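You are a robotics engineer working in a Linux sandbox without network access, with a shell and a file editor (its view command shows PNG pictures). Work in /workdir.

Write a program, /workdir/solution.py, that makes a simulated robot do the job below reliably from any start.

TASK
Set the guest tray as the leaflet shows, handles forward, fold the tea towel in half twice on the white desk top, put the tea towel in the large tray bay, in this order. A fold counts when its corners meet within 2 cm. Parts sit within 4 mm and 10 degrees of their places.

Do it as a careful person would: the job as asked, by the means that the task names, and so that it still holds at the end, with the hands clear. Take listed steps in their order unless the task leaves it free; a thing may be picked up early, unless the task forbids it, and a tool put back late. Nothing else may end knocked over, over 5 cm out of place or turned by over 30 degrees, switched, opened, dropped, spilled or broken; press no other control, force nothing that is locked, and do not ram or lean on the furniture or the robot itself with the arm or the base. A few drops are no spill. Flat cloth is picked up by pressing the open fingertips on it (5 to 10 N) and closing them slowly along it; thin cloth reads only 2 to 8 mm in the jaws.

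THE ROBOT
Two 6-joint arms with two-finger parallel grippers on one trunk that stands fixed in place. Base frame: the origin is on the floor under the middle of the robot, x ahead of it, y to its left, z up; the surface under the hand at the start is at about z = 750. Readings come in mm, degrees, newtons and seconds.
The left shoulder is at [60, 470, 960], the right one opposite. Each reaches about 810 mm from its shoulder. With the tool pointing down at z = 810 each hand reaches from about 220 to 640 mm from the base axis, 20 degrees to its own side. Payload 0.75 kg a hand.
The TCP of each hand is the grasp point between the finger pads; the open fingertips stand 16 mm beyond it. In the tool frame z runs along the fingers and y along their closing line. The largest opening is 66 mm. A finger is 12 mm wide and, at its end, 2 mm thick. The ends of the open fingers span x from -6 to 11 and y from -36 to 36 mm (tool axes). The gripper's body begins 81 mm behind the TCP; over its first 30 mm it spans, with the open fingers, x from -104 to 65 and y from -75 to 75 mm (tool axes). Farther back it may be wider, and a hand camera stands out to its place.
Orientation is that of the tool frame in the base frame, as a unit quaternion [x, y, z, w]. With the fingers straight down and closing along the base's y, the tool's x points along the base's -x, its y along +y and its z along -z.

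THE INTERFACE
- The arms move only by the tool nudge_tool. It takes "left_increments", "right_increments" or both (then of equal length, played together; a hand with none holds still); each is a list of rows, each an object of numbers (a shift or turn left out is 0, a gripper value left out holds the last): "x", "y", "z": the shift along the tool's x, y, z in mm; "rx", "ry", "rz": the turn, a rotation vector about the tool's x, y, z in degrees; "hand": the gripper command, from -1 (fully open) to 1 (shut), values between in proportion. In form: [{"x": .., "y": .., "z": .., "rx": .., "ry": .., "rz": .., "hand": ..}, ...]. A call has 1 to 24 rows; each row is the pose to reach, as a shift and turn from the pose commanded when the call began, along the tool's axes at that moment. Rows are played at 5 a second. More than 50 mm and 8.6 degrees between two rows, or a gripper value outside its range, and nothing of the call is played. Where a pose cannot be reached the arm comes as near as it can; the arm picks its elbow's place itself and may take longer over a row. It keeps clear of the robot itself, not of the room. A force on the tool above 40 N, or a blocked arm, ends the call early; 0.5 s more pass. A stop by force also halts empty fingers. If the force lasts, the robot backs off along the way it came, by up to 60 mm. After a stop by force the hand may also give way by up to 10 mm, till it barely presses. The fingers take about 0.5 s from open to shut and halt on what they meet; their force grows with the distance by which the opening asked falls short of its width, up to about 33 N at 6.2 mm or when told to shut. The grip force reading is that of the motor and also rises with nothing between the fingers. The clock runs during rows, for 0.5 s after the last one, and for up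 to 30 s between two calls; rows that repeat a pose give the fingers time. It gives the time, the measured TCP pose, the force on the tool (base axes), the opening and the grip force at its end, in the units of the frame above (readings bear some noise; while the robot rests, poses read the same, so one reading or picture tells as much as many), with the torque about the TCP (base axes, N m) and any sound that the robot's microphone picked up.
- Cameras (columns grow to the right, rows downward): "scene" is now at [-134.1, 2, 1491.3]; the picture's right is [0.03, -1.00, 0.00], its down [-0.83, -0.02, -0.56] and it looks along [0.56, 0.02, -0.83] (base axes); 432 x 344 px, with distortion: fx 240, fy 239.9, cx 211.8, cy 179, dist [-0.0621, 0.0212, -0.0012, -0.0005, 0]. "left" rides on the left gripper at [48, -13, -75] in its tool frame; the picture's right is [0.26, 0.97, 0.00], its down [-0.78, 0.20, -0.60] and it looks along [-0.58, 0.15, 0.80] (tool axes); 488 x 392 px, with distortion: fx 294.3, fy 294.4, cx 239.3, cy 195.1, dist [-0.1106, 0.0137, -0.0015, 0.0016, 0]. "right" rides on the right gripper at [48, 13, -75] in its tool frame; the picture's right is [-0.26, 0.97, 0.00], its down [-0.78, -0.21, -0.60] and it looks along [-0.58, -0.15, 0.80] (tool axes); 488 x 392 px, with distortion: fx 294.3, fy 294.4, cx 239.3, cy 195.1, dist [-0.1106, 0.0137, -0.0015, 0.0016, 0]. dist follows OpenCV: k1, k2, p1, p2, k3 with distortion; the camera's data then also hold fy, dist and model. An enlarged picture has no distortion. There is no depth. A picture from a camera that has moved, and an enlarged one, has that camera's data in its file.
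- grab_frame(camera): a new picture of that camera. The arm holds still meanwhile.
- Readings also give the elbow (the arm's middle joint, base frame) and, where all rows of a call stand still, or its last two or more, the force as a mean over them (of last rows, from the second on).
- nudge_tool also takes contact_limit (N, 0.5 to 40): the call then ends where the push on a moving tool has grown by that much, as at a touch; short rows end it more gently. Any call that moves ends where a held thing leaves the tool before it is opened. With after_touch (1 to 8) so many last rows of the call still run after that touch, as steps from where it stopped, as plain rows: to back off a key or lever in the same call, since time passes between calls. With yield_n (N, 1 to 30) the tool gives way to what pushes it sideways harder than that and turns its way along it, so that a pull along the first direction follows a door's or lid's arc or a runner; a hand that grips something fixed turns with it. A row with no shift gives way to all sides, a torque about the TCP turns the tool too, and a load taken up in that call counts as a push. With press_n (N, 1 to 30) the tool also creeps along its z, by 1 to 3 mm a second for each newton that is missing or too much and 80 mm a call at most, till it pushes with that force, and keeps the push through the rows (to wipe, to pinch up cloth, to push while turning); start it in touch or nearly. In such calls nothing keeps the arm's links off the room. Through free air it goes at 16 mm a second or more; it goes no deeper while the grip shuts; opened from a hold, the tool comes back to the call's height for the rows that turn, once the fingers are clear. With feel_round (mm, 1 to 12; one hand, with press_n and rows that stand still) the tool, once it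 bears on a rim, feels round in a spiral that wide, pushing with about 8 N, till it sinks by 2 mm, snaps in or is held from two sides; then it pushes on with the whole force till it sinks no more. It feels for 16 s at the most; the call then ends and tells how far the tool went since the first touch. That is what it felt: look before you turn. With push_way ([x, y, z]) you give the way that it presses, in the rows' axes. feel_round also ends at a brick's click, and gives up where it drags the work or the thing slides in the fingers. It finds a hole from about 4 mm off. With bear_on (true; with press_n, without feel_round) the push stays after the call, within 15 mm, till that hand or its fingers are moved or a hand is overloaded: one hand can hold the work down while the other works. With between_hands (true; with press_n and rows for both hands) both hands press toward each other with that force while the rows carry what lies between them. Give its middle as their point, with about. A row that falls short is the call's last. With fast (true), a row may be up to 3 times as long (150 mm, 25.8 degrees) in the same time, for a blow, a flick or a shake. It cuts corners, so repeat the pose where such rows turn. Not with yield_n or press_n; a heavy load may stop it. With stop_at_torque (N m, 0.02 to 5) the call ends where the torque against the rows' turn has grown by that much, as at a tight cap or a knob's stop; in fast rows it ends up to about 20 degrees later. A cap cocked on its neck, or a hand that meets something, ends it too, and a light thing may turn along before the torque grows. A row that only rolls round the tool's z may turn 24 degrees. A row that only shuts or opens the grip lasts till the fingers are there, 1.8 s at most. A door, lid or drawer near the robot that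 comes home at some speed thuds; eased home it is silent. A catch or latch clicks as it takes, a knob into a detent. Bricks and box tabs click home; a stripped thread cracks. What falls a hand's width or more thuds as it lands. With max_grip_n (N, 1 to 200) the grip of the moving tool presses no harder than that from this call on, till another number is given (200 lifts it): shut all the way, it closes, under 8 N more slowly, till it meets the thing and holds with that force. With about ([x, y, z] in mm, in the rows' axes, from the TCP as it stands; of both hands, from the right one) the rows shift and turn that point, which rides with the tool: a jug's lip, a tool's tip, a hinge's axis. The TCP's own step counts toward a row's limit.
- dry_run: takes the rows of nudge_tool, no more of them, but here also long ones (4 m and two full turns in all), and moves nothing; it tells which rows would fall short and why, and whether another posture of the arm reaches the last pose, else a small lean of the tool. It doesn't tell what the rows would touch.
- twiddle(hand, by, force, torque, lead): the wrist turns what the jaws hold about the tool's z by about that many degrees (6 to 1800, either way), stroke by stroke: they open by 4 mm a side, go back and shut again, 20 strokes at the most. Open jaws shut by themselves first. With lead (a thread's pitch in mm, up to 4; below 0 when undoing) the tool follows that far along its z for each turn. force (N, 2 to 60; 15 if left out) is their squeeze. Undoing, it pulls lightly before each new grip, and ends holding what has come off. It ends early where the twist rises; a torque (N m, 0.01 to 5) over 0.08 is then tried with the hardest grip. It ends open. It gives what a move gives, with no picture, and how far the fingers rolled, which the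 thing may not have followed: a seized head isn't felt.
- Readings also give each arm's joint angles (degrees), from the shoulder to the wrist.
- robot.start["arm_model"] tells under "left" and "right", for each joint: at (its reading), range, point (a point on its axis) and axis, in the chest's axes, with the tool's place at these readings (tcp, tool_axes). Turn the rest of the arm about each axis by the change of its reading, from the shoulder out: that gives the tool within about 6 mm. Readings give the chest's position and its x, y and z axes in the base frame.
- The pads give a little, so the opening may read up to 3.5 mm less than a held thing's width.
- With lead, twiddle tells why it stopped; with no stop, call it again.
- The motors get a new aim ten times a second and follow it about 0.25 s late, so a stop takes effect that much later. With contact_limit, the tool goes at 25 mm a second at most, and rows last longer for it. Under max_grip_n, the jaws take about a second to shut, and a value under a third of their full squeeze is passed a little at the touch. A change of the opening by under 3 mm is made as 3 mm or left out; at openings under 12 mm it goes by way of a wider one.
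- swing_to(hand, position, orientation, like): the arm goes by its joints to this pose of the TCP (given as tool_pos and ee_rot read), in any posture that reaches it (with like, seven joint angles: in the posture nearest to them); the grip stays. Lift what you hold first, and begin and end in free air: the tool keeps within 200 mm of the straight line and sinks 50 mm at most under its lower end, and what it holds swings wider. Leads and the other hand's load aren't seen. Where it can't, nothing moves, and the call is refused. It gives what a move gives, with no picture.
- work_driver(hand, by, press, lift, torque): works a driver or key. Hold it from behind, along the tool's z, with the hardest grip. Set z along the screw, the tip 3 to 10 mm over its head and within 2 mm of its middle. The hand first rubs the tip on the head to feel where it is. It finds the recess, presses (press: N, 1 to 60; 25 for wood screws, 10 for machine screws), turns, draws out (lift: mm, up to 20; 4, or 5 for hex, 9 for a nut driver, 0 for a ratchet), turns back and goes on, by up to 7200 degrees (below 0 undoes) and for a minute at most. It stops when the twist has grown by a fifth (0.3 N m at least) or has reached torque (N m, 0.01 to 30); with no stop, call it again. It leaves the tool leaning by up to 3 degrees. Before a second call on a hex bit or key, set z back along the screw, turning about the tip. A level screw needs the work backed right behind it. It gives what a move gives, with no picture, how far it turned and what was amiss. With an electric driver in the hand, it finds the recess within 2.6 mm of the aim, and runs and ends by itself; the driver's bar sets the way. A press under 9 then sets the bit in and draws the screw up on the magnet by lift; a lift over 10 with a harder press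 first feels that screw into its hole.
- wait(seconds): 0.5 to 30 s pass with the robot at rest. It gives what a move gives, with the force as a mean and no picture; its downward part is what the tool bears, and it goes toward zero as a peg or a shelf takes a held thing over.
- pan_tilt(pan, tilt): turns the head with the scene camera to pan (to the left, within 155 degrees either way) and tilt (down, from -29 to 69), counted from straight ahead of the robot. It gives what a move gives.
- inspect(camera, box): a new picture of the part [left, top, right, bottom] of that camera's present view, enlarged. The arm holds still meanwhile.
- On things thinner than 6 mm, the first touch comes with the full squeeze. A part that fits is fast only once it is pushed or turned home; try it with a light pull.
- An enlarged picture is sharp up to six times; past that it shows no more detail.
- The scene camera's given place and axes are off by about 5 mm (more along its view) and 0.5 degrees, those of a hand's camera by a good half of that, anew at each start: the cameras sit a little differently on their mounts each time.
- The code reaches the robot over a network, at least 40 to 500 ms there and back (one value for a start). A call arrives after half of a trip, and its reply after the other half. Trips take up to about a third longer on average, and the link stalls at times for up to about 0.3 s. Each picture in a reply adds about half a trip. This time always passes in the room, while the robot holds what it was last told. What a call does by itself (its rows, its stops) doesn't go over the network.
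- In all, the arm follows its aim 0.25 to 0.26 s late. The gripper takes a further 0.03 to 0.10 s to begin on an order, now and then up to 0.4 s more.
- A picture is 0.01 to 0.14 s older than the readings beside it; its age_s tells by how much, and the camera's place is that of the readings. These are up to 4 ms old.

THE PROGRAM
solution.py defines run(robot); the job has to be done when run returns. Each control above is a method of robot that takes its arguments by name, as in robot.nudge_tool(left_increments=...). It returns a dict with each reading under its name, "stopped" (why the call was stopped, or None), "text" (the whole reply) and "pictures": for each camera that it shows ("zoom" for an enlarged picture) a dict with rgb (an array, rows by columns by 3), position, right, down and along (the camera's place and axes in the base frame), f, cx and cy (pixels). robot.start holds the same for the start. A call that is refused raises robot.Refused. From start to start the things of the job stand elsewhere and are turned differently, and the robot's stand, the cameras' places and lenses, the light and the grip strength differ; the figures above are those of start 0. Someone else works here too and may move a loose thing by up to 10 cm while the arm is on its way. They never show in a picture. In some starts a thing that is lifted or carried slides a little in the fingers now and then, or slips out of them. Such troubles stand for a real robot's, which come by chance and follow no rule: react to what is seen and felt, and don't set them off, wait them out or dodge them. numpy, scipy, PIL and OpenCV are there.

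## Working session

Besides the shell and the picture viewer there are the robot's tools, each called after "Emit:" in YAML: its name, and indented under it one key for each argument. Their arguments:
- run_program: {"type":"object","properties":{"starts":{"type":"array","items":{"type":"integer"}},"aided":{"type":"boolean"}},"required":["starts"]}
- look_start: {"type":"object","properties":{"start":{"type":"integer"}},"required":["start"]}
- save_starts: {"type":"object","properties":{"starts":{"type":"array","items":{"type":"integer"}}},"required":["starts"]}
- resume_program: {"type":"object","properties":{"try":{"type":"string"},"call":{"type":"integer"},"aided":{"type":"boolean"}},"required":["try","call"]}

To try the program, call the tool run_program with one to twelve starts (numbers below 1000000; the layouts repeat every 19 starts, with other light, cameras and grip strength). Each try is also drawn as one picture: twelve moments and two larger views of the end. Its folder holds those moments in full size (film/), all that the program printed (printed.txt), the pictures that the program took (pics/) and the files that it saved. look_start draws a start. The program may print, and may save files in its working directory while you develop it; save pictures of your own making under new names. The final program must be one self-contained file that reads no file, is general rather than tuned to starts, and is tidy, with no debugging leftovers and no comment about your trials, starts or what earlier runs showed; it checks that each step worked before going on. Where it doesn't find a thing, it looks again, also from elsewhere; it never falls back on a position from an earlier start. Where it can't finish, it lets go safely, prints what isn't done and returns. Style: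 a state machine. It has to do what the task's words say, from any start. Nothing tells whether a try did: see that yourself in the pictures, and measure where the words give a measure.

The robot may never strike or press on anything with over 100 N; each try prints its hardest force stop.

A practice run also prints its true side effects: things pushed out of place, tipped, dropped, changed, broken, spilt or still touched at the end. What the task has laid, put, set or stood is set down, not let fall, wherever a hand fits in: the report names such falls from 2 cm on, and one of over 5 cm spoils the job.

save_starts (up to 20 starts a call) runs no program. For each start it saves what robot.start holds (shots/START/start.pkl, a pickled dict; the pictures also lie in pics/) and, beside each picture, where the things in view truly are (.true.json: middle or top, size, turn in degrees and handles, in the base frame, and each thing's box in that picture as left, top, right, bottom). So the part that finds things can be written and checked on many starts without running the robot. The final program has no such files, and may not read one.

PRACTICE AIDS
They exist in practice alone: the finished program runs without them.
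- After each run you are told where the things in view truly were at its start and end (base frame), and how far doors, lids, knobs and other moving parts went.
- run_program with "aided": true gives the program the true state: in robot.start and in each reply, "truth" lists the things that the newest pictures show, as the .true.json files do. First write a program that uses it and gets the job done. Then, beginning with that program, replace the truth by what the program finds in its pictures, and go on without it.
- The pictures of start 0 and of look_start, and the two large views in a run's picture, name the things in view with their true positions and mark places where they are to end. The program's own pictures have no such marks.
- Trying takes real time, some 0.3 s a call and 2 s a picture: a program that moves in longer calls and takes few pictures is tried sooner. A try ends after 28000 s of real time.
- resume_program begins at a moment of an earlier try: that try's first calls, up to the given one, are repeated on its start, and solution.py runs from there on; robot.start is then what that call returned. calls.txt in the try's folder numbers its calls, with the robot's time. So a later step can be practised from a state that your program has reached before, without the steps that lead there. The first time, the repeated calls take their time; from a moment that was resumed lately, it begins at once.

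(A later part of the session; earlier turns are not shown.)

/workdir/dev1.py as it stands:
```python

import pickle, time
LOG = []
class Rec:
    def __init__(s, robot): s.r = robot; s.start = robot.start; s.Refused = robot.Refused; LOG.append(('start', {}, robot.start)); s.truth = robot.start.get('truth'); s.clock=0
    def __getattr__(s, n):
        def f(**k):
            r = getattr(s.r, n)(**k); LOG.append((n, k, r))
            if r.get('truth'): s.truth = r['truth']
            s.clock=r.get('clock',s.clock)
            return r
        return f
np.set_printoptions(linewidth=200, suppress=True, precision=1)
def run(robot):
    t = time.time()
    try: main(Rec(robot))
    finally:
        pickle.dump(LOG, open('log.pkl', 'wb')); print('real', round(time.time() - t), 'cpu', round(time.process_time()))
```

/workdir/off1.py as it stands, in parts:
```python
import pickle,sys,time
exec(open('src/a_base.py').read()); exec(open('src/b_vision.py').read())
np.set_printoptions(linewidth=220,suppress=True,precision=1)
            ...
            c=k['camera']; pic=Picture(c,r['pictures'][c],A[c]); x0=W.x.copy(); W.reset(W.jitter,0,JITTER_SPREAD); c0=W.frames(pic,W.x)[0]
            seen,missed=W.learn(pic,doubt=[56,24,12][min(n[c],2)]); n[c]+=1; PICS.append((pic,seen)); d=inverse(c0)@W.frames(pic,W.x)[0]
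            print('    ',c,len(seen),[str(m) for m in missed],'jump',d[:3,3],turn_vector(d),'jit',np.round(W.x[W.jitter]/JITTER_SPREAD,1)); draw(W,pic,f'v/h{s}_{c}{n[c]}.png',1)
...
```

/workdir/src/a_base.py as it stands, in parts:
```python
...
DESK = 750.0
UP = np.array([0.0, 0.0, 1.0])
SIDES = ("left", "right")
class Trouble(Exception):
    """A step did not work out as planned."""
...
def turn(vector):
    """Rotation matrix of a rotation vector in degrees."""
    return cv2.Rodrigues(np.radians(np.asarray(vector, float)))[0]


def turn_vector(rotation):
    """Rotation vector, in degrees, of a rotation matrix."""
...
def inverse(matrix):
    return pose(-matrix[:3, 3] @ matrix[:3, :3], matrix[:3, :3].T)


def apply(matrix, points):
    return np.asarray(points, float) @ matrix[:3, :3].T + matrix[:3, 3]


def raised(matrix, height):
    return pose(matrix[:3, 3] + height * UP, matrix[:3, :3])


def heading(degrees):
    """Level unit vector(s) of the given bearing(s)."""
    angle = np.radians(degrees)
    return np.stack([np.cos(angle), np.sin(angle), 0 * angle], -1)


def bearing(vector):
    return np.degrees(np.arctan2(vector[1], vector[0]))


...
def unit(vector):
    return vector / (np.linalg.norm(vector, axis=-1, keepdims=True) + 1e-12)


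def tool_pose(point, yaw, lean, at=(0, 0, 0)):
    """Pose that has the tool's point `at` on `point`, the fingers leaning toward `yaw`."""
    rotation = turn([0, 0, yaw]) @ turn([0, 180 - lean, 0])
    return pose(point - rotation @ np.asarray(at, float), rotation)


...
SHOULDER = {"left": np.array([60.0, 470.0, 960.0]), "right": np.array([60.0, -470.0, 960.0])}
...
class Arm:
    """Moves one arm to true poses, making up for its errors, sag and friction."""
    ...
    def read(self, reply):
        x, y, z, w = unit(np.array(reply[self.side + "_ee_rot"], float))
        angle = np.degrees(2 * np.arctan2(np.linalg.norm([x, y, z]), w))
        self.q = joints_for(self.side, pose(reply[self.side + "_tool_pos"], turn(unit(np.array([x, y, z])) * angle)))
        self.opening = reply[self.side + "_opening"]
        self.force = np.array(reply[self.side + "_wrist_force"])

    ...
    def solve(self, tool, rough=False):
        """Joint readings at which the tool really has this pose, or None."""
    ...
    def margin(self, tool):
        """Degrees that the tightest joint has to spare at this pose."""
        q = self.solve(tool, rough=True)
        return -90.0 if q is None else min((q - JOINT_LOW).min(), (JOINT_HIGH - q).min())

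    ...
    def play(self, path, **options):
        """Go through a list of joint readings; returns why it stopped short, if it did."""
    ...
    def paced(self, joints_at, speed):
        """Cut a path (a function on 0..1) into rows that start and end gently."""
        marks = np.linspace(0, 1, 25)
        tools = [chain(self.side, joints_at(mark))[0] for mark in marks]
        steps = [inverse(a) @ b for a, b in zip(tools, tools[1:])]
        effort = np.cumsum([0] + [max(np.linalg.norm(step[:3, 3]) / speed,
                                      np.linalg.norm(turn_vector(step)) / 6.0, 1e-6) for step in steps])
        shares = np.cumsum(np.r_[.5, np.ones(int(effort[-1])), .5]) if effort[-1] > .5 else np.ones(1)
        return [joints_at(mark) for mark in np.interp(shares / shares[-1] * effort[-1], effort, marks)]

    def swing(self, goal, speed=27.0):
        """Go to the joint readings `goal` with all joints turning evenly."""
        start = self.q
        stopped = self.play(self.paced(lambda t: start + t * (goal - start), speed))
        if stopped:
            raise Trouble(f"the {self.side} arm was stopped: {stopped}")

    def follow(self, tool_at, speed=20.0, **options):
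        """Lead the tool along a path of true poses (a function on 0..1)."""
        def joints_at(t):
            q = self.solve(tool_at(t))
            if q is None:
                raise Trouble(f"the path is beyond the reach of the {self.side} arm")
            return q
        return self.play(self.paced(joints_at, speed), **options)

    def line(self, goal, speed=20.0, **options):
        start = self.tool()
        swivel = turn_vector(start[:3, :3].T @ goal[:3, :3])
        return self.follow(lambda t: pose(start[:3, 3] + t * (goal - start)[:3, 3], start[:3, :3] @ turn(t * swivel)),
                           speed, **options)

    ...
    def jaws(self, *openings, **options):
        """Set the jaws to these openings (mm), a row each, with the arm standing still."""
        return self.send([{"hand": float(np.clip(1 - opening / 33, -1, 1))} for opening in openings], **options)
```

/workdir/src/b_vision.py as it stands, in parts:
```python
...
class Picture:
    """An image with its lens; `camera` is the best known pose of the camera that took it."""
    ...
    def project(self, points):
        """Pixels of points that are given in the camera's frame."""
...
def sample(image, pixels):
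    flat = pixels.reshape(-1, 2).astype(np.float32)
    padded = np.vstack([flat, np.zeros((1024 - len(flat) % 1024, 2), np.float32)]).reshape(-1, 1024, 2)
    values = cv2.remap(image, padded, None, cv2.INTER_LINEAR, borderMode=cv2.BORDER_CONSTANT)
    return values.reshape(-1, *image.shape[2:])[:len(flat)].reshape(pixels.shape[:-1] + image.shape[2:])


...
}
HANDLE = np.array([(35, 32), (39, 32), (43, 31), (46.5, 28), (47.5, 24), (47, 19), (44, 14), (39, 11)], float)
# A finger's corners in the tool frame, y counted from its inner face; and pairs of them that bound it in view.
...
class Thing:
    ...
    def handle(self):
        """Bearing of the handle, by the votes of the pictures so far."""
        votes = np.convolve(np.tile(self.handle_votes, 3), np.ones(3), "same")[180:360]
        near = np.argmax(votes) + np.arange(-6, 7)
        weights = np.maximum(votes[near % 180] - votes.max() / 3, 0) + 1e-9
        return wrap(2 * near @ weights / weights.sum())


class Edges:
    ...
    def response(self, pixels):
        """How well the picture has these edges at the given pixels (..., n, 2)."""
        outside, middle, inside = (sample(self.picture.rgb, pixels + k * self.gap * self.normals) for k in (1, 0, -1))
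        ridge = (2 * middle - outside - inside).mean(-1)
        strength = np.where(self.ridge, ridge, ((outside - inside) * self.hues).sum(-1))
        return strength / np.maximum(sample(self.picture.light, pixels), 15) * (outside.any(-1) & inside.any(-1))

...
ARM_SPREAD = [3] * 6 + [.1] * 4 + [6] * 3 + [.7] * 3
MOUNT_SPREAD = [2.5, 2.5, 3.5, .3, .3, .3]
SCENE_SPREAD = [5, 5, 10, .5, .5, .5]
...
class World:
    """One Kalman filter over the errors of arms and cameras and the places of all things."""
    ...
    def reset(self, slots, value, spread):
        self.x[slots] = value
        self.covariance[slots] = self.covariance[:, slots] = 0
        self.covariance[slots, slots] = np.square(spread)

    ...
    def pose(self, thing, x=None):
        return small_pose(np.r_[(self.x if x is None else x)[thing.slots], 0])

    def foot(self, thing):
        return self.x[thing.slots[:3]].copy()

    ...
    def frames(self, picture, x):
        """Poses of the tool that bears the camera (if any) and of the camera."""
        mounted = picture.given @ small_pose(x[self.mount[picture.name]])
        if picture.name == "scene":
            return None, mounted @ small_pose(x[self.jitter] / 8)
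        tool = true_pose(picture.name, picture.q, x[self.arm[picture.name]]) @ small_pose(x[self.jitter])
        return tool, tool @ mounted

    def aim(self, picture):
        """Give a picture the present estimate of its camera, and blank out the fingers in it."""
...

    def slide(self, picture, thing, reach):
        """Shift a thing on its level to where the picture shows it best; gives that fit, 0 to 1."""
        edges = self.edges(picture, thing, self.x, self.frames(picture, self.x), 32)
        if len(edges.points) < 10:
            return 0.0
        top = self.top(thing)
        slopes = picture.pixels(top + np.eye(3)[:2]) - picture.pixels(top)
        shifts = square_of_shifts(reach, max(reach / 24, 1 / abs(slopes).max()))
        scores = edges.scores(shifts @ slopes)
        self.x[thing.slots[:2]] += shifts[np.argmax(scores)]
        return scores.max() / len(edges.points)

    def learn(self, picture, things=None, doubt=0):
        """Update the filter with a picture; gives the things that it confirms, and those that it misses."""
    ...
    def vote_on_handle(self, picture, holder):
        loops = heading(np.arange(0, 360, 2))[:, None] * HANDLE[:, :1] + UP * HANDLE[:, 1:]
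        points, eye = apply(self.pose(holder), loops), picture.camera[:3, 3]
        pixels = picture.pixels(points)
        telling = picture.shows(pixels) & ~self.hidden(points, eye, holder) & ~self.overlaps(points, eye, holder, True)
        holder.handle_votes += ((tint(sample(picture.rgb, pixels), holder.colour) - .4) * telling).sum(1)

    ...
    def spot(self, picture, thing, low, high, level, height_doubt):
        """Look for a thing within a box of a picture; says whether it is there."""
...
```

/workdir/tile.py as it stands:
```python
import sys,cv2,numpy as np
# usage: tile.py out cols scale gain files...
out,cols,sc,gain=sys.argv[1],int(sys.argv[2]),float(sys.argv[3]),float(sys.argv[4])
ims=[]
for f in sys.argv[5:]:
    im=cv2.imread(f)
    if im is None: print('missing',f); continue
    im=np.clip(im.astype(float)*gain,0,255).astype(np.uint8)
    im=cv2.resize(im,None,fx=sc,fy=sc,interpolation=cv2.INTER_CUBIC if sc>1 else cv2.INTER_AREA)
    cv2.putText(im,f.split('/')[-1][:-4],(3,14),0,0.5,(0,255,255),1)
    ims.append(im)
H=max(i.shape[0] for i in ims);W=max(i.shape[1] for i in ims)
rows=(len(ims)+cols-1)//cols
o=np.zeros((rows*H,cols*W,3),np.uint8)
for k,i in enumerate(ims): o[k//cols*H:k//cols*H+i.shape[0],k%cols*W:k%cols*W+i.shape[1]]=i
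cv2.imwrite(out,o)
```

View /workdir/v/a.png

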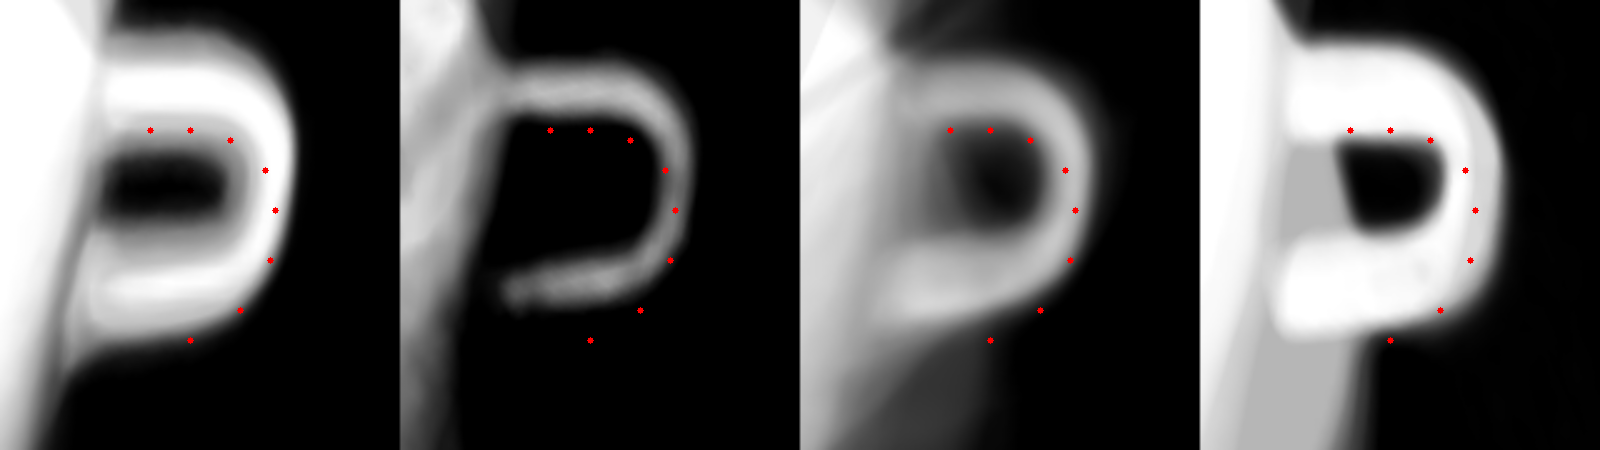

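View /workdir/v/b.png

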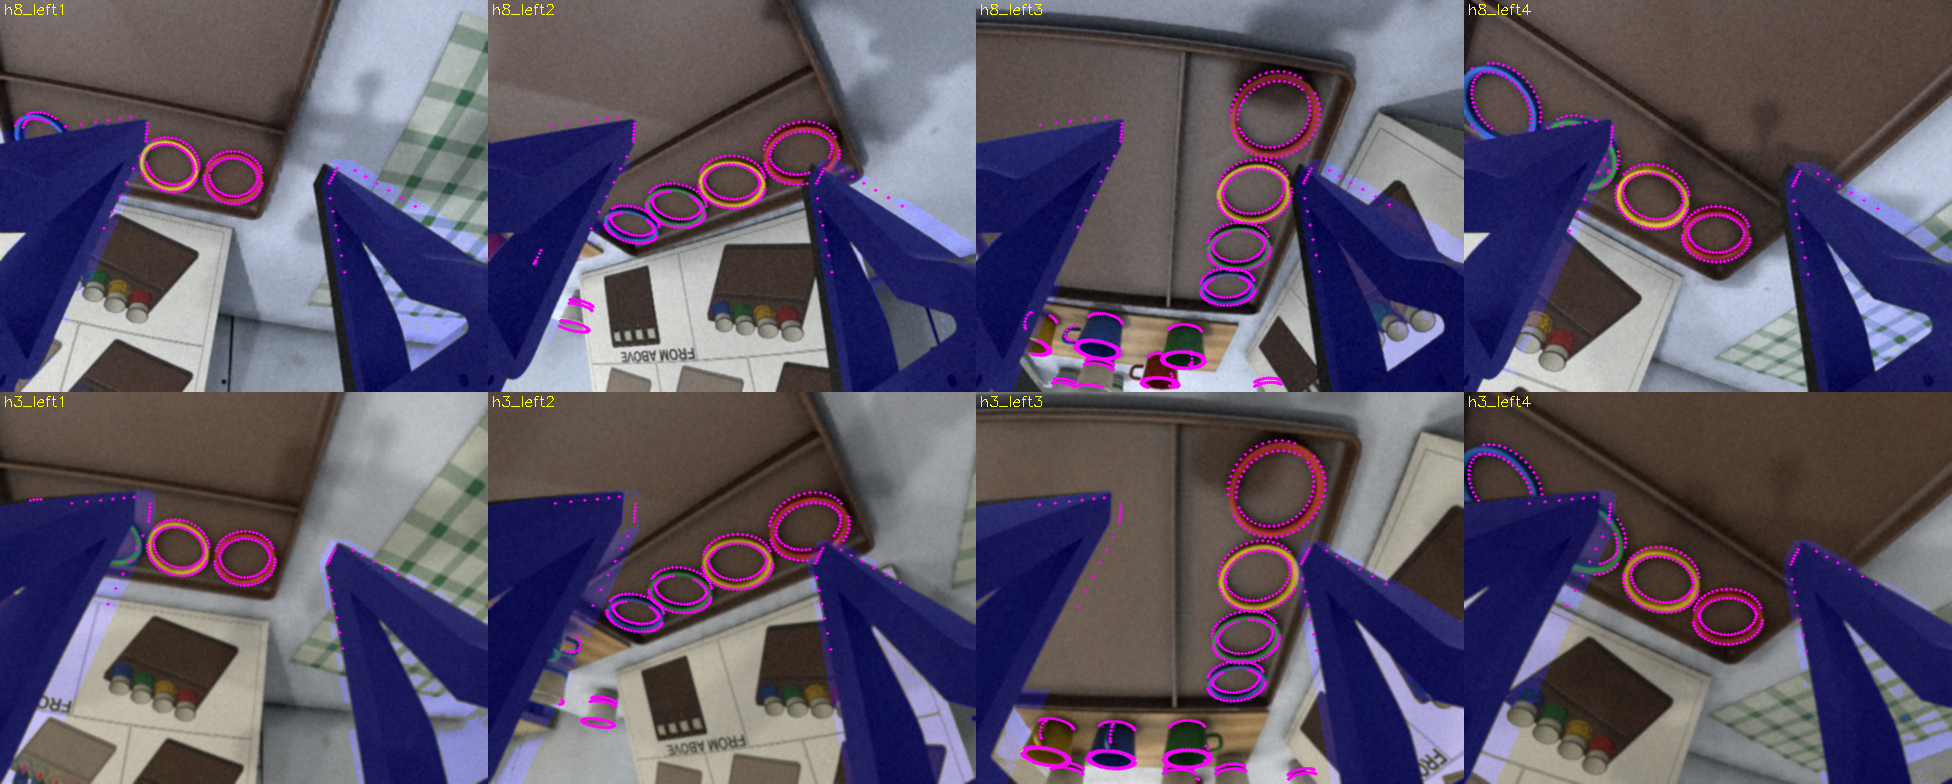

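```bash
cd /workdir; python3 - <<'E'
s=open('src/b_vision.py').read()
s=s.replace('''HANDLE = np.array([(35, 32), (39, 32), (43, 31), (46.5, 28), (47.5, 24), (47, 19), (44, 14), (39, 11)], float)''',
'''HANDLE = np.array([(34, 35.5), (38, 35.5), (42, 35), (46, 32.5), (47.7, 28), (47.2, 23), (45, 19), (41, 17)])''')
s=s.replace('''    def slide(self''','''    def seat_camera(self, picture):
        """Find roughly how a hand's camera sits on its mount, from the fingers in its picture."""
        tool, camera = frames = self.frames(picture, self.x)
        edges = self.edges(picture, None, self.x, frames)
        shifts = np.mgrid[-9:9:.8, -9:9:.8, -12:12:1].reshape(3, -1).T
        pixels = picture.project(apply(inverse(camera) @ tool, edges.points) - shifts[:, None])
        self.x[self.mount[picture.name][:3]] += shifts[np.argmax(np.tanh(edges.response(pixels) / .25).sum(1))]

    def slide(self''')
open('src/b_vision.py','w').write(s)
s=open('off1.py').read()
s=s.replace("            seen,missed=W.learn(pic,doubt","            if n[c]==0: W.seat_camera(pic); print('seat',W.x[W.mount[c]])\n            seen,missed=W.learn(pic,doubt")
open('off1.py','w').write(s)
E
python3 off1.py 0 1 2 3 4 5 6 7 8 9 | grep -v '^     \|scores\|rings' | cut -c1-200 | awk '/off/{n++; if(n%2==1){sub(/.*handles/,"H0"); print; next}} {print}'
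cat > off3.py <<'E'
from off1 import *
for s in (0,1,6,9):
    W,PICS,T=pickle.load(open(f'v/W{s}.pkl','rb')); LOG=pickle.load(open(f'runs/007_start{s}/log.pkl','rb'))
    r=[r for n,k,r in LOG if n=='inspect'][3]; pic=Picture('scene',r['pictures']['zoom']); W.aim(pic)
    L=[t for t in r['truth'] if 'leaflet' in t['name']][0]; off=np.median([W.foot(t)-T[str(t)][0] for t in W.rings],0)
    M=pose(np.r_[L['centre'][:2],750]+off,turn([0,0,L['yaw']+90])); im=cv2.resize(np.clip(pic.rgb[:,:,::-1]*1.5,0,255).astype(np.uint8),None,fx=2,fy=2)
    for p in [(-96.5,y,0) for y in(-210,210)]+[(x,y,265) for x in(0,20,40,60) for y in(-210,210)]+[(96.5,y,0) for y in(-210,210)]:
        cv2.circle(im,tuple(np.round((pic.pixels(apply(M,p))+.5)*2-.5).astype(int).tolist()),2,(255,0,255),-1)
    cv2.imwrite(f'v/t{s}.png',im)
E
python3 off3.py; python3 tile.py v/a.png 2 1 1 v/t[0169].png
```

```text
H0 [-0.4 -0.2 -0.9 -0.8]
seat [-3.4  2.2  4.   0.   0.   0. ]
seat [ 1.4 -1.  -1.   0.   0.   0. ]
   off [-2.1  1.3 -0.3] dev [2.2 2.  1.9 1.9 0.6 0.2 0.6 0.2 0.2 0.4 0.9 0.8] z [-0.3 -0.4 -0.3 -0.4 -0.8 -0.8 -0.5 -0. ] handles [-0.4 -0.2 -1.1 -0.4] 7.4
   left [-1.2 -0.1 -0.2  2.5  1.4  0.  -0.  -0.  -0.   0.   5.7  4.9 -0.2  0.5  0.3 -0.1] [-2.9  1.8  3.9 -0.1 -0.1  0.1]
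   right [-0.5  0.6 -0.3  1.1  3.6 -1.9 -0.  -0.2  0.  -0.   5.4  1.8 -1.1  0.2 -0.  -0.1] [ 1.6 -1.  -1.1 -0.1 -0.2  0.2]
H0 [ -1.  -47.    1.1   0. ]
seat [ 0.6 -0.2  2.   0.   0.   0. ]
seat [-1. -1.  2.  0.  0.  0.]
   off [ 2.  -5.1 -0.7] dev [2.2 2.1 2.1 2.2 0.9 3.1 1.  0.2 0.4 0.7 0.5 1.4] z [-0.6 -1.5 -0.5 -0.8 -1.2 -1.8 -0.9 -0.9] handles [ -1.  -47.   -0.1  -0.4] 7.0
   left [-0.2 -0.3  0.1  0.1 -0.7 -0.9 -0.  -0.  -0.   0.   1.4 -1.9 -1.   0.4 -0.  -0. ] [ 0.4 -0.1  2.7  0.2 -0.1  0. ]
   right [-0.7  0.3  0.4  2.  -2.2  0.9 -0.  -0.1 -0.   0.  -6.1 -6.2  0.1  0.  -0.4 -0.1] [-1.9 -0.6  2.6  0.4  0.3  0.1]
H0 [   0.3    0.2 -129.    -0.5]
seat [-0.2  0.6  1.   0.   0.   0. ]
seat [-2.6 -1.   2.   0.   0.   0. ]
   off [ 3.1 -2.2 -0.4] dev [0.4 0.5 1.1 1.8 0.6 0.2 0.6 0.3 0.1 0.3 0.2 2.7] z [-0.3 -0.8 -0.8 -0.6 -1.2 -1.  -0.8  1.6] handles [-0.   0.2  0.7 -0.1] 6.7
   left [-0.1 -0.8  0.5 -0.8  1.1 -0.9 -0.   0.   0.   0.  11.4  1.6  0.1  0.3  0.2  0. ] [-1.   0.5  1.5  0.   0.3 -0.2]
   right [ 1.2 -0.4 -0.7 -4.5 -0.1 -3.2 -0.   0.   0.   0.  -1.2  2.3 -2.4 -0.2  0.5  0.1] [-2.9 -1.3  2.4  0.   0.1 -0.1]
H0 [-0.2 -0.1 -0.2 -0.1]
seat [2.2 0.6 8.  0.  0.  0. ]
seat [-0.2  0.6 -3.   0.   0.   0. ]
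   off [ 5.3  0.9 -1.3] dev [1.9 1.9 1.8 1.9 1.7 0.1 1.3 0.3 0.7 0.5 1.2 1.1] z [-1.4 -2.  -1.3 -1.7 -2.3 -2.6 -1.7 -0.7] handles [-0.2 -0.1 -0.6 -0.3] 7.2
   left [-0.6 -0.4  0.1  2.2 -3.3  2.8 -0.   0.   0.   0.  -5.9  0.9  0.4  0.2  0.4 -0. ] [ 1.8  1.   7.1  0.1  0.2 -0.1]
   right [ 1.   0.1 -0.1 -3.9  0.  -3.5 -0.  -0.   0.   0.   3.8  5.3 -1.9 -0.4 -0.2  0.1] [-0.3  0.8 -3.4 -0.1  0.1  0. ]
H0 [-0.  -1.   2.   0.4]
seat [ 1.4 -2.6  2.   0.   0.   0. ]
seat [ 0.6  1.4 10.   0.   0.   0. ]
   off [ 7.6 -0.1 -1.1] dev [2.1 2.  2.  2.  3.1 1.8 1.2 0.3 0.4 1.2 0.6 1. ] z [-1.7 -2.6 -0.9 -1.2 -1.7 -2.4 -1.6 -0.8] handles [ 0.4 -0.7  0.3  0.2] 6.8
   left [ 0.1 -0.5  0.3  0.7 -1.3 -0.3 -0.   0.   0.   0.  -0.4  0.1 -0.8  0.3  0.1  0. ] [ 1.2 -2.3  1.2  0.1  0.2  0.1]
   right [-0.5  0.3 -0.3  2.5 -1.9  0.8 -0.  -0.1  0.   0.  -1.5 -5.  -1.2  0.2  0.2  0. ] [ 0.7  1.7  9.6 -0.  -0.   0.1]
H0 [ 0.1 -1.   0.9 -0.2]
seat [ 0.6 -1.  -3.   0.   0.   0. ]
seat [-1.  -1.8  1.   0.   0.   0. ]
   off [ 3.4 -6.6 -0.5] dev [2.4 1.5 0.6 0.4 0.5 1.  1.1 1.2 0.7 1.5 1.3 2.7] z [-0.5 -0.6 -0.2 -0.4 -0.8 -0.8 -1.2 -1. ] handles [-0.8  0.4 -0.   0. ] 7.2
   left [ 0.4 -0.5  0.2 -2.2 -2.   4.3  0.  -0.  -0.  -0.  -0.2 -1.9 -0.6  0.1 -0.   0. ] [ 1.1 -1.1 -3.   0.1 -0.1  0.1]
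   right [-1.3  0.7 -0.6  3.3 -1.8  3.8 -0.  -0.   0.   0.1 -7.9 -8.2 -0.4  0.3 -0.2 -0.1] [-0.7 -1.3  1.   0.4 -0.1  0.2]
H0 [-2.3 -0.7  0.3 -0.3]
seat [-1.  3.  5.  0.  0.  0.]
seat [-1.8 -1.   2.   0.   0.   0. ]
   off [ 2.3 -3.2 -0.6] dev [2.  1.5 0.9 0.4 1.9 0.3 0.8 0.3 0.9 0.8 3.4 2.4] z [-0.6 -0.8 -0.5 -0.7 -1.7 -0.9  0.1 -0.9] handles [-2.  -0.4  0.2 -0.8] 7.0
   left [ 0.7 -0.2 -0.2 -3.3 -2.1 -3.3 -0.   0.  -0.   0.  -0.4  3.9  0.7  0.1  0.4  0. ] [-0.7  2.6  5.6 -0.2 -0.1  0.1]
   right [-0.3  0.6 -0.1 -0.1 -0.7  0.5 -0.  -0.1 -0.   0.  -3.3 -1.2  0.1 -0.1 -0.2 -0. ] [-1.7 -0.5  1.6  0.   0.2  0.1]
H0 [ -0.1  -0.2 137.    0.9]
seat [ 1.4 -2.6  4.   0.   0.   0. ]
seat [ 0.6 -1.   0.   0.   0.   0. ]
   off [ 4.  -1.1 -0.1] dev [1.3 1.2 1.1 1.1 1.2 0.6 1.8 0.8 0.6 1.1 1.2 0.9] z [-0.2 -0.8  0.2 -0.5 -0.5 -0.7 -0.6  0. ] handles [ -0.5  -0.2 137.    0.6] 7.1
   left [-0.5 -0.2  0.1  2.3 -0.   0.9 -0.  -0.  -0.   0.   2.6 -2.8 -0.3  0.4 -0.1 -0. ] [ 1.6 -2.6  3.6 -0.1  0.1 -0.1]
   right [ 0.6  0.4 -0.4 -2.2  0.2 -2.1 -0.  -0.   0.   0.   2.5 -0.2  0.5 -0.3  0.1  0. ] [ 1.  -1.   0.2  0.1 -0.1  0. ]
H0 [-0.7  0.1 -0.6 -0.1]
seat [ 3.  -1.8 -7.   0.   0.   0. ]
seat [-2.6  0.6  4.   0.   0.   0. ]
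   off [ 3.2 -1.2 -0.5] dev [1.3 0.6 0.2 0.9 0.8 1.  0.8 0.2 1.6 1.  1.1 2.1] z [-0.6 -0.7 -0.4 -0.5 -0.6 -1.  -1.5 -0.9] handles [-0.   0.3 -0.2  0.1] 7.0
   left [-0.  -0.3  0.2 -0.7 -1.9  0.8 -0.  -0.   0.  -0.   0.   2.8  0.2  0.1  0.1  0. ] [ 2.4 -1.6 -7.7 -0.   0.1 -0.2]
   right [-0.7  0.3 -0.7  1.3  0.8 -2.2 -0.  -0.1  0.   0.  -0.  -1.3 -0.6 -0.   0.4 -0. ] [-2.9  0.5  3.6  0.1  0.   0. ]
H0 [ 0.1 -0.4  0.6  0. ]
seat [-1.8  3.  -2.   0.   0.   0. ]
seat [-1.   0.6 -3.   0.   0.   0. ]
   off [ 1. -1. -1.] dev [1.1 1.  1.2 1.7 0.6 0.3 0.8 0.1 0.3 0.7 0.4 0.6] z [-1.1 -1.5 -0.6 -1.  -1.9 -2.2 -1.1 -1.3] handles [-0.3 -0.4 -0.2 -0.2] 7.2
   left [ 0.4 -0.2  0.1 -1.5 -0.2  2.  -0.  -0.   0.  -0.   0.7  2.9  1.9  0.5  0.3  0. ] [-2.1  2.9 -1.3  0.3  0.1  0.2]
   right [ 1.3  0.4 -0.  -4.7 -1.5  3.4 -0.  -0.1  0.   0.  -5.6  2.7 -0.4 -0.3 -0.2  0.1] [-0.6  0.7 -2.2  0.3 -0.2  0.3]Traceback (most recent call last):
  File "/workdir/off3.py", line 5, in <module>
    L=[t for t in r['truth'] if 'leaflet' in t['name']][0]; off=np.median([W.foot(t)-T[str(t)][0] for t in W.rings],0)
      ~~~~~~~~~~~~~~~~~~~~~~~~~~~~~~~~~~~~~~~~~~~~~~~~~^^^
IndexError: list index out of range
```

View /workdir/v/a.png

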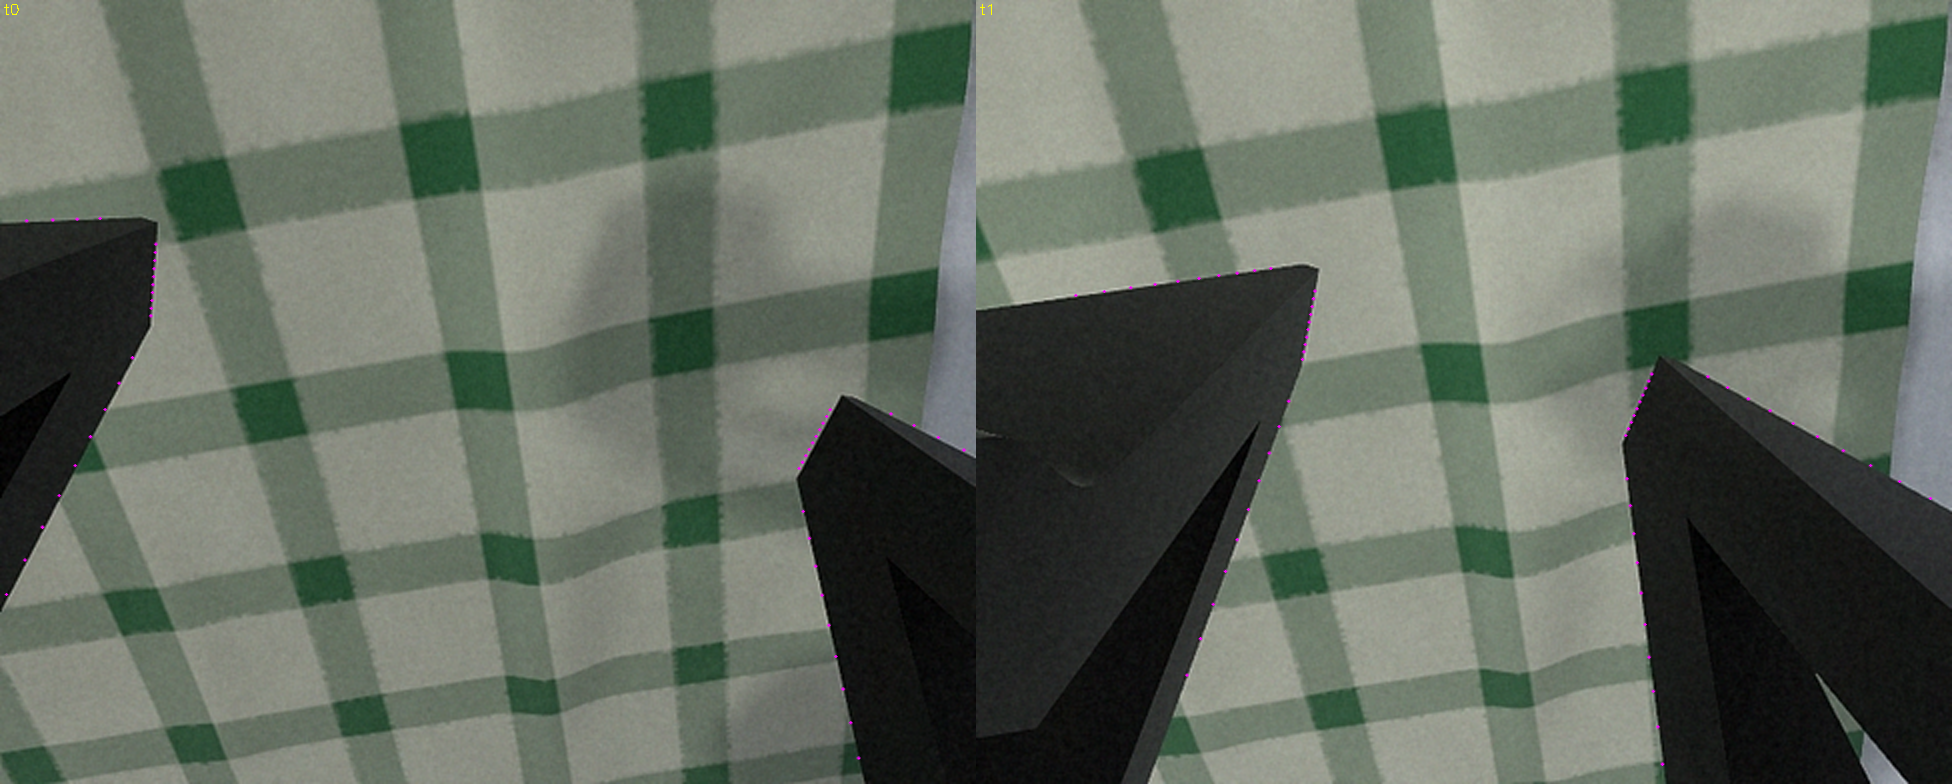

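```bash
cd /workdir; sed -i 's/MOUNT_SPREAD = \[2.5, 2.5, 3.5/MOUNT_SPREAD = [2.5, 2.5, 5/; s/-9:9:.8, -9:9:.8, -12:12:1\]/-9:9:.8, -9:9:.8, -16:16:1.2]/; s/holder.colour) - .4)/holder.colour) - .25)/' src/b_vision.py
sed -i "s/L=\[t for t in r\['truth'\] if/L=[t for n,k,q in LOG for t in q.get('truth',[]) if/" off3.py; python3 off3.py && python3 tile.py v/a.png 2 .9 1 v/t[0169].png
```

```text
(no output)
```

View /workdir/v/a.png

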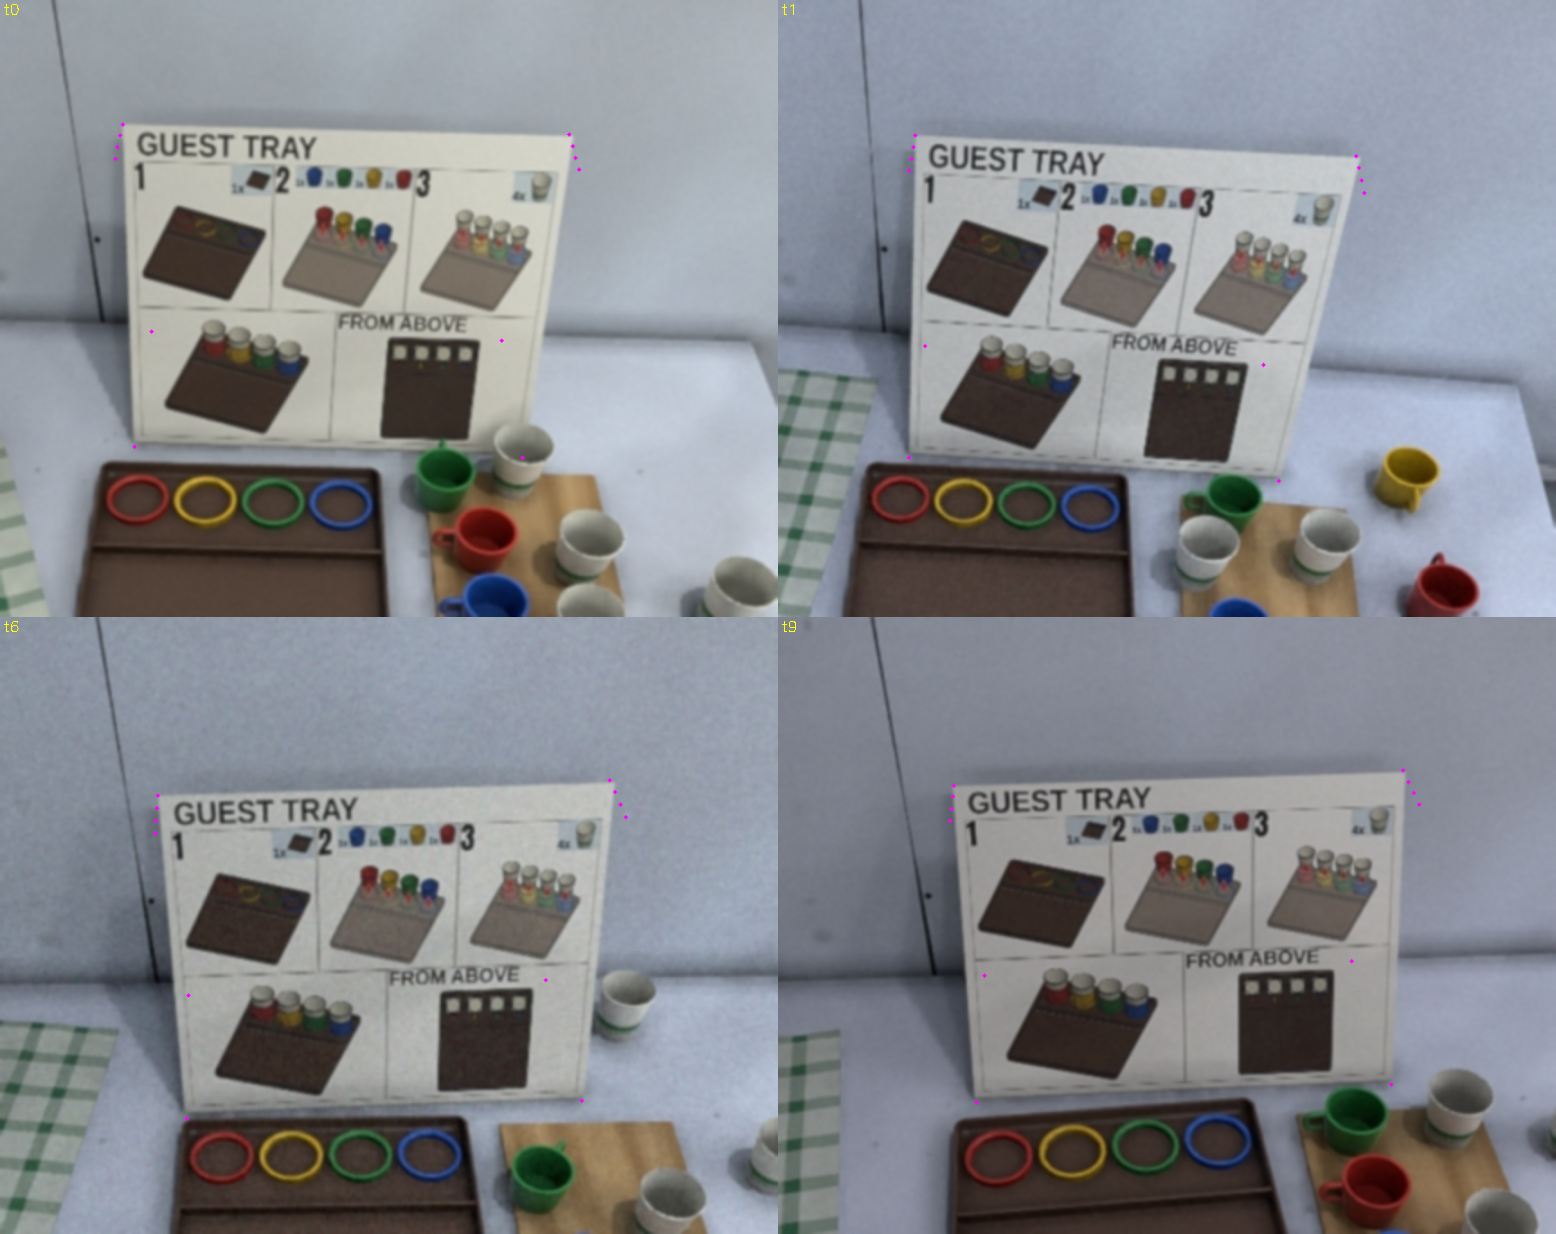

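```bash
cd /workdir; cat > src/c_cell.py <<'E'


# --------------------------------------------------------------- work cell

TRAY_FLOOR = DESK + 5
RINGS_TO_BAY = 171.0
SEARCH_LOW, SEARCH_HIGH = np.array([180.0, -620.0]), np.array([800.0, 660.0])
SHEET_HALF_WIDTH, SHEET_LENGTH, SHEET_SLOPE = 210.0, 300.0, np.array([0.49, 0.0, 0.872])


def box_corners(low, high, top=DESK + 70):
    return np.array([(x, y, z) for x in (low[0], high[0]) for y in (low[1], high[1]) for z in (DESK, top)])


def gripper_points(opening=66.0):
    """Points on the outside of the fingers and of the gripper's body, in the tool frame."""
    points = []
    for back in (0, 8, 16, 26, 36, 50, 65, 80, 97):
        points += [(x, side * (opening / 2 + y), 16 - back) for side in (1, -1) for y in (0, 2.5 + .41 * back)
                   for x in np.linspace(max(-3 - .35 * back, -28), min(8.5 + .22 * back, 24), 3)]
    for x, y, z in (((-30, 30), 75, (-81, -115)), ((-104, -50), 27, (-84, -140)), ((36, 66), 30, (-66, -100)),
                    ((-40, 50), 38, (-115, -200))):
        points += [(a, b, c) for a in np.linspace(*x, 4) for b in np.linspace(-y, y, 2 + y // 10) for c in z]
    return np.array(points, float)


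GRIPPER = gripper_points()


class Cell:
    """The two arms, the cameras, and what is known of the desk."""

    def __init__(self, robot):
        self.robot, self.world = robot, World()
        self.arms = {side: Arm(robot, side, lambda side=side: self.world.x[self.world.arm[side]]) for side in SIDES}
        self.overview = Picture("scene", robot.start["pictures"]["scene"])
        self.leaflet = None

    def photo(self, arm):
        picture = Picture(arm.side, self.robot.grab_frame(camera=arm.side)["pictures"][arm.side], arm)
        self.world.aim(picture)
        return picture

    def zoom(self, points):
        """An enlarged scene picture that takes in these points."""
        self.world.aim(self.overview)
        pixels = np.clip(self.overview.pixels(points), 0, np.array(self.overview.light.shape[::-1]) - 1)
        box = [int(value) for value in np.r_[pixels.min(0), np.ceil(pixels.max(0))]]
        picture = Picture("scene", self.robot.inspect(camera="scene", box=box)["pictures"]["zoom"])
        self.world.aim(picture)
        return picture

    def park(self, arm):
        """Take an arm up and aside, out of the scene camera's view."""
        outward = np.sign(SHOULDER[arm.side][1])
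        self.travel(arm, tool_pose(np.array([270, 640 * outward, DESK + 280]), 30 * outward, 0))

    def clearance(self, points, but=()):
        """Least gap between the points (..., n, 3) and the desk, the leaflet and the standing things."""
        world = self.world
        gaps = [points[..., 2] - TRAY_FLOOR]
        for thing in world.holders + world.cups:
            if thing.found and thing not in but:
                offset = points - world.top(thing)
                gaps.append(np.maximum(np.linalg.norm(offset[..., :2], axis=-1) - thing.top_radius, offset[..., 2]))
                if thing.kind == "holder":
                    gaps.append(self.handle_gap(points, thing))
        if self.leaflet is not None:
            x, y, z = np.moveaxis(apply(inverse(self.leaflet), points), -1, 0)
            ahead = z * SHEET_SLOPE[0] - x * SHEET_SLOPE[2]
            gaps.append(np.max([ahead, abs(y) - SHEET_HALF_WIDTH, z - SHEET_LENGTH * SHEET_SLOPE[2]], 0) - 5)
        return np.min(gaps, 0).min(-1)

    def handle_gap(self, points, holder):
        offset = points - self.world.top(holder) - 41 * heading(holder.handle())
        return np.maximum(np.linalg.norm(offset[..., :2], axis=-1) - 9, offset[..., 2])

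    def travel(self, arm, goal, body=GRIPPER, but=()):
        """Move through free air to a pose, by the first of some routes that is clear."""
        start, end = arm.q, arm.solve(goal)
        if end is None:
            raise Trouble(f"a pose is beyond the reach of the {arm.side} arm")

        def gap(q):
            return self.clearance(apply(arm.tool(q), body), but)

        def lifted(q, height, back):
            tool = raised(arm.tool(q), height)
            tool[:2, 3] -= back * heading(q[0])[:2]
            return arm.solve(tool) if arm.margin(tool) > -8 else q

        wanted, rated = min(12, gap(start) - 2, gap(end) - 2), []
        for height, back in ((0, 0), (0, 50), (40, 0), (40, 60), (40, 130), (100, 30), (100, 130)):
            route = [start, lifted(start, height, back), lifted(end, height, back), end] if height + back else [start, end]
            least = min(gap(q) for a, b in zip(route, route[1:])
                        for q in np.linspace(a, b, 3 + int(abs(b - a).max() / 3)))
            rated.append((least, route))
            if least >= wanted:
                break
        arm.swing(max(rated, key=lambda pair: pair[0])[1])

    def find_rings(self):
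        """Find the tray by its four rings."""
        world, low, high = self.world, np.array([330.0, -260.0]), np.array([660.0, 320.0])
        for _ in range(2):
            picture = self.zoom(box_corners(low, high, DESK + 20))
            feet = [world.foot(ring) for ring in world.rings if world.spot(picture, ring, low, high, TRAY_FLOOR, .1)]
            if len(feet) < 2:
                low, high = SEARCH_LOW, SEARCH_HIGH
                continue
            low, high = np.min(feet, 0)[:2] - 110, np.max(feet, 0)[:2] + 110
        if len(world.learn(picture, world.rings)[0]) < 4:
            raise Trouble("the tray's rings were not found")

    def tray(self):
        """Pose of the tray: at the middle of the row of rings, x pointing away from the large bay."""
        feet = np.array([self.world.foot(ring) for ring in self.world.rings])
        row = np.linalg.svd(feet - feet.mean(0))[2][0]
        return pose(feet.mean(0), turn([0, 0, bearing(row * np.sign(row[1])) - 90]))

    def find_leaflet(self):
        """Find the leaning sheet behind the tray by its outline: it is warmer in tone than the room."""
        middle = self.tray()[:3, 3] * [1, 1, 0] + [90, -70, DESK]
        picture = self.zoom(np.vstack([box_corners(middle - [60, 300, 0], middle + [0, 300, 0]), middle + [200, 0, 280]]))
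        warmth = (picture.rgb[..., 0] - picture.rgb[..., 2]) / picture.light

        def outline(grow):
            corners = [side * (SHEET_HALF_WIDTH + grow) * heading(90) + up * SHEET_SLOPE for side, up in
                       ((1, -grow), (-1, -grow), (-1, SHEET_LENGTH + grow), (1, SHEET_LENGTH + grow))]
            return np.linspace(corners, np.roll(corners, 1, 0), 14)[1:-1].reshape(-1, 3)

        places, rated = middle + np.mgrid[-60:61:3, -120:121:3, 0:1].reshape(3, -1).T, []
        for yaw in range(-9, 10, 2):
            inside, outside = (sample(warmth, picture.pixels(places[:, None] + outline(grow) @ turn([0, 0, yaw]).T))
                               for grow in (-4, 4))
            scores = np.tanh((inside - outside) / .06).mean(1)
            rated.append((scores.max(), pose(places[np.argmax(scores)], turn([0, 0, yaw]))))
        score, self.leaflet = max(rated, key=lambda pair: pair[0])
        self.last_score = score
        if score < 0.25:
            raise Trouble("the leaflet was not found")

    def find_things(self, things):
        """Find holders and cups afresh, first beside the tray and then anywhere on the desk."""
        world, beside = self.world, self.tray()[1, 3] - 130
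        for thing in things:
            thing.found = False
        for low, high in (((180, -600), (790, beside)), ((180, -640), (520, beside + 40)), ((450, -640), (800, beside + 40)),
                          ((180, beside - 40), (640, beside + 320)), ((180, beside + 240), (800, 660))):
            lost = [thing for thing in things if not thing.found]
            if not lost:
                break
            picture = self.zoom(box_corners(low, high))
            spotted = [thing for thing in lost if world.spot(picture, thing, low, high, DESK + 3, 3)]
            for thing in world.learn(picture, spotted + world.rings)[1]:
                thing.found = thing.kind == "ring"

    def calibrate(self, arm):
        """Show the rings to a hand's camera from several sides, to learn the errors of its arm."""
        world, tray, side = self.world, self.tray(), np.sign(SHOULDER[arm.side][1])
        views = [(25, 0, 18, (-50, 0, 185)), (45, -85, 8, (-70, 0, 130)), (50, -40, 30, (-20, 0, 125)),
                 (70, 25, 0, (-60, 0, 150)), (30, -15, 5, (-200, 0, 190))]
        if arm.side == "left":
            views += [(60, -55, 25, (-190, 0, 300)), (60, -100, 25, (-170, 0, 290))]
        confirmed = 0
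        for along, yaw, lean, at in views:
            goal = tool_pose(apply(tray, (0, along * side, 0)), yaw * side, lean, at)
            for _ in range(20):
                if arm.margin(goal) < 12 or self.clearance(apply(goal, GRIPPER)) < 25:
                    goal[:3, 3] += 6 * unit(SHOULDER[arm.side] - goal[:3, 3])
            self.travel(arm, goal)
            picture = self.photo(arm)
            if not confirmed:
                world.seat_camera(picture)
            seen, _ = world.learn(picture, None if confirmed else world.rings, doubt=(64, 24, 12)[min(confirmed, 2)])
            confirmed += len(seen) >= 2
        if confirmed < 3:
            raise Trouble(f"the {arm.side} hand's camera did not find the rings")
E
python3 - <<'E'
s=open('/workdir/src/a_base.py').read()
a=s.index('    def swing(self'); b=s.index('    def follow(self')
s=s[:a]+'''    def swing(self, route, speed=27.0):
        """Go by way of these joint readings, all joints turning evenly between them."""
        route = np.array(route)
        marks = np.cumsum(np.r_[0, abs(np.diff(route, axis=0)).max(1) + 1e-6])
        stopped = self.play(self.paced(
            lambda t: np.array([np.interp(t * marks[-1], marks, angles) for angles in route.T]), speed))
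        if stopped:
            raise Trouble(f"the {self.side} arm was stopped: {stopped}")

'''+s[b:]
s=s.replace("marks = np.linspace(0, 1, 25)","marks = np.linspace(0, 1, 61)")
open('/workdir/src/a_base.py','w').write(s)
s=open('/workdir/dev1.py').read()
s=s.replace("def run(robot):\n    t = time.time()","""DBG=open('dbg.txt','w')
def dbg(*a): print(*a,file=DBG,flush=True)
_learn=World.learn
def learn(self,picture,*a,**k):
    self.reset(self.jitter,0,JITTER_SPREAD); c0=self.frames(picture,self.x)[0]; r=_learn(self,picture,*a,**k)
    d=np.eye(4) if c0 is None else inverse(c0)@self.frames(picture,self.x)[0]
    dbg('   learn',len(LOG)-1,picture.name,len(r[0]),'missed',[str(m) for m in r[1]],'jump',d[:3,3],turn_vector(d),'jit',np.round(abs(self.x[self.jitter]/JITTER_SPREAD).max(),1)); return r
World.learn=learn
def run(robot):
    t = time.time()""")
open('/workdir/dev1.py','w').write(s)
E
cat > e5.py <<'E'
def towel(robot):
    for t in robot.truth:
        if t['name']=='tea towel': dbg('  towel',np.array(t['own_corners']).astype(int).tolist(),t['lies_open'],t['top_z']); return np.array(t['own_corners'])
TIP=(2.7,0,16)
def snap(C):
    C.zoom(box_corners((220,150),(760,630),760)); return towel(C.robot)
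def pinch(C,g,yaw,lean,w,N=7):
    L=C.arms['left']; at=(7.5 if lean>5 else 2.7,0,16); g=np.array([g[0],g[1],DESK+2])
    T=tool_pose(g,yaw,lean,at); C.travel(L,raised(T,45)); L.jaws(w,w)
    L.line(raised(T,8)); L.line(raised(T,1),6)
    down=(L.tool()[:3,:3].T@-UP).tolist()
    def st(tag): t=L.tool(); dbg(tag,len(LOG)-1,'tips',apply(t,at)-g,'roll',round(np.degrees(t[2,1]),2),'F',L.force,'open',L.opening,C.robot.clock)
    st('over'); L.jaws(*[w]*8,press_n=N,push_way=down); st('pressed')
    L.jaws(*np.linspace(w,0,int(w/4)+1),0,0,press_n=N,push_way=down); st('closed'); C.photo(L)
    L.last_way*=0; L.line(raised(L.tool(),25),8); st('lift1'); L.line(raised(T,60),10); st('lift2'); C.photo(L); snap(C)
    return T
def main(robot):
    C=Cell(robot); L,R=C.arms['left'],C.arms['right']; W=C.world
    C.park(L); C.park(R); C.find_rings(); C.find_leaflet(); dbg('leaflet',C.leaflet[:3,3],bearing(C.leaflet[:,0]),C.last_score); C.find_things(W.holders+W.cups)
    C.calibrate(L); dbg(W.x[W.arm['left']],W.x[W.mount['left']]); dbg('CALLS',len(LOG)-1)
    for k,(w,N,s,inset) in enumerate(((40,7,.5,25),(24,7,.3,25),(60,9,.7,25))):
        c=snap(C); a=c[np.argsort(c[:,0])[:2]]; u=unit((c.mean(0)-a.mean(0))*[1,1,0])
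        g=a[0]+s*(a[1]-a[0])+inset*u
        dbg('VARIANT',w,N,g)
        T=pinch(C,g,bearing(u),0,w,N)
        L.line(raised(T,4),10); L.jaws(w,w,w); L.line(raised(T,80))
    snap(C)
E
cat > mk.sh <<'E'
cd /workdir; cat src/[a-d]_*.py dev1.py $1 > solution.py; python3 -c "compile(open('solution.py').read(),'s','exec')"; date
E
sh mk.sh e5.py
```

```text
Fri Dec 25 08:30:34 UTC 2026
```

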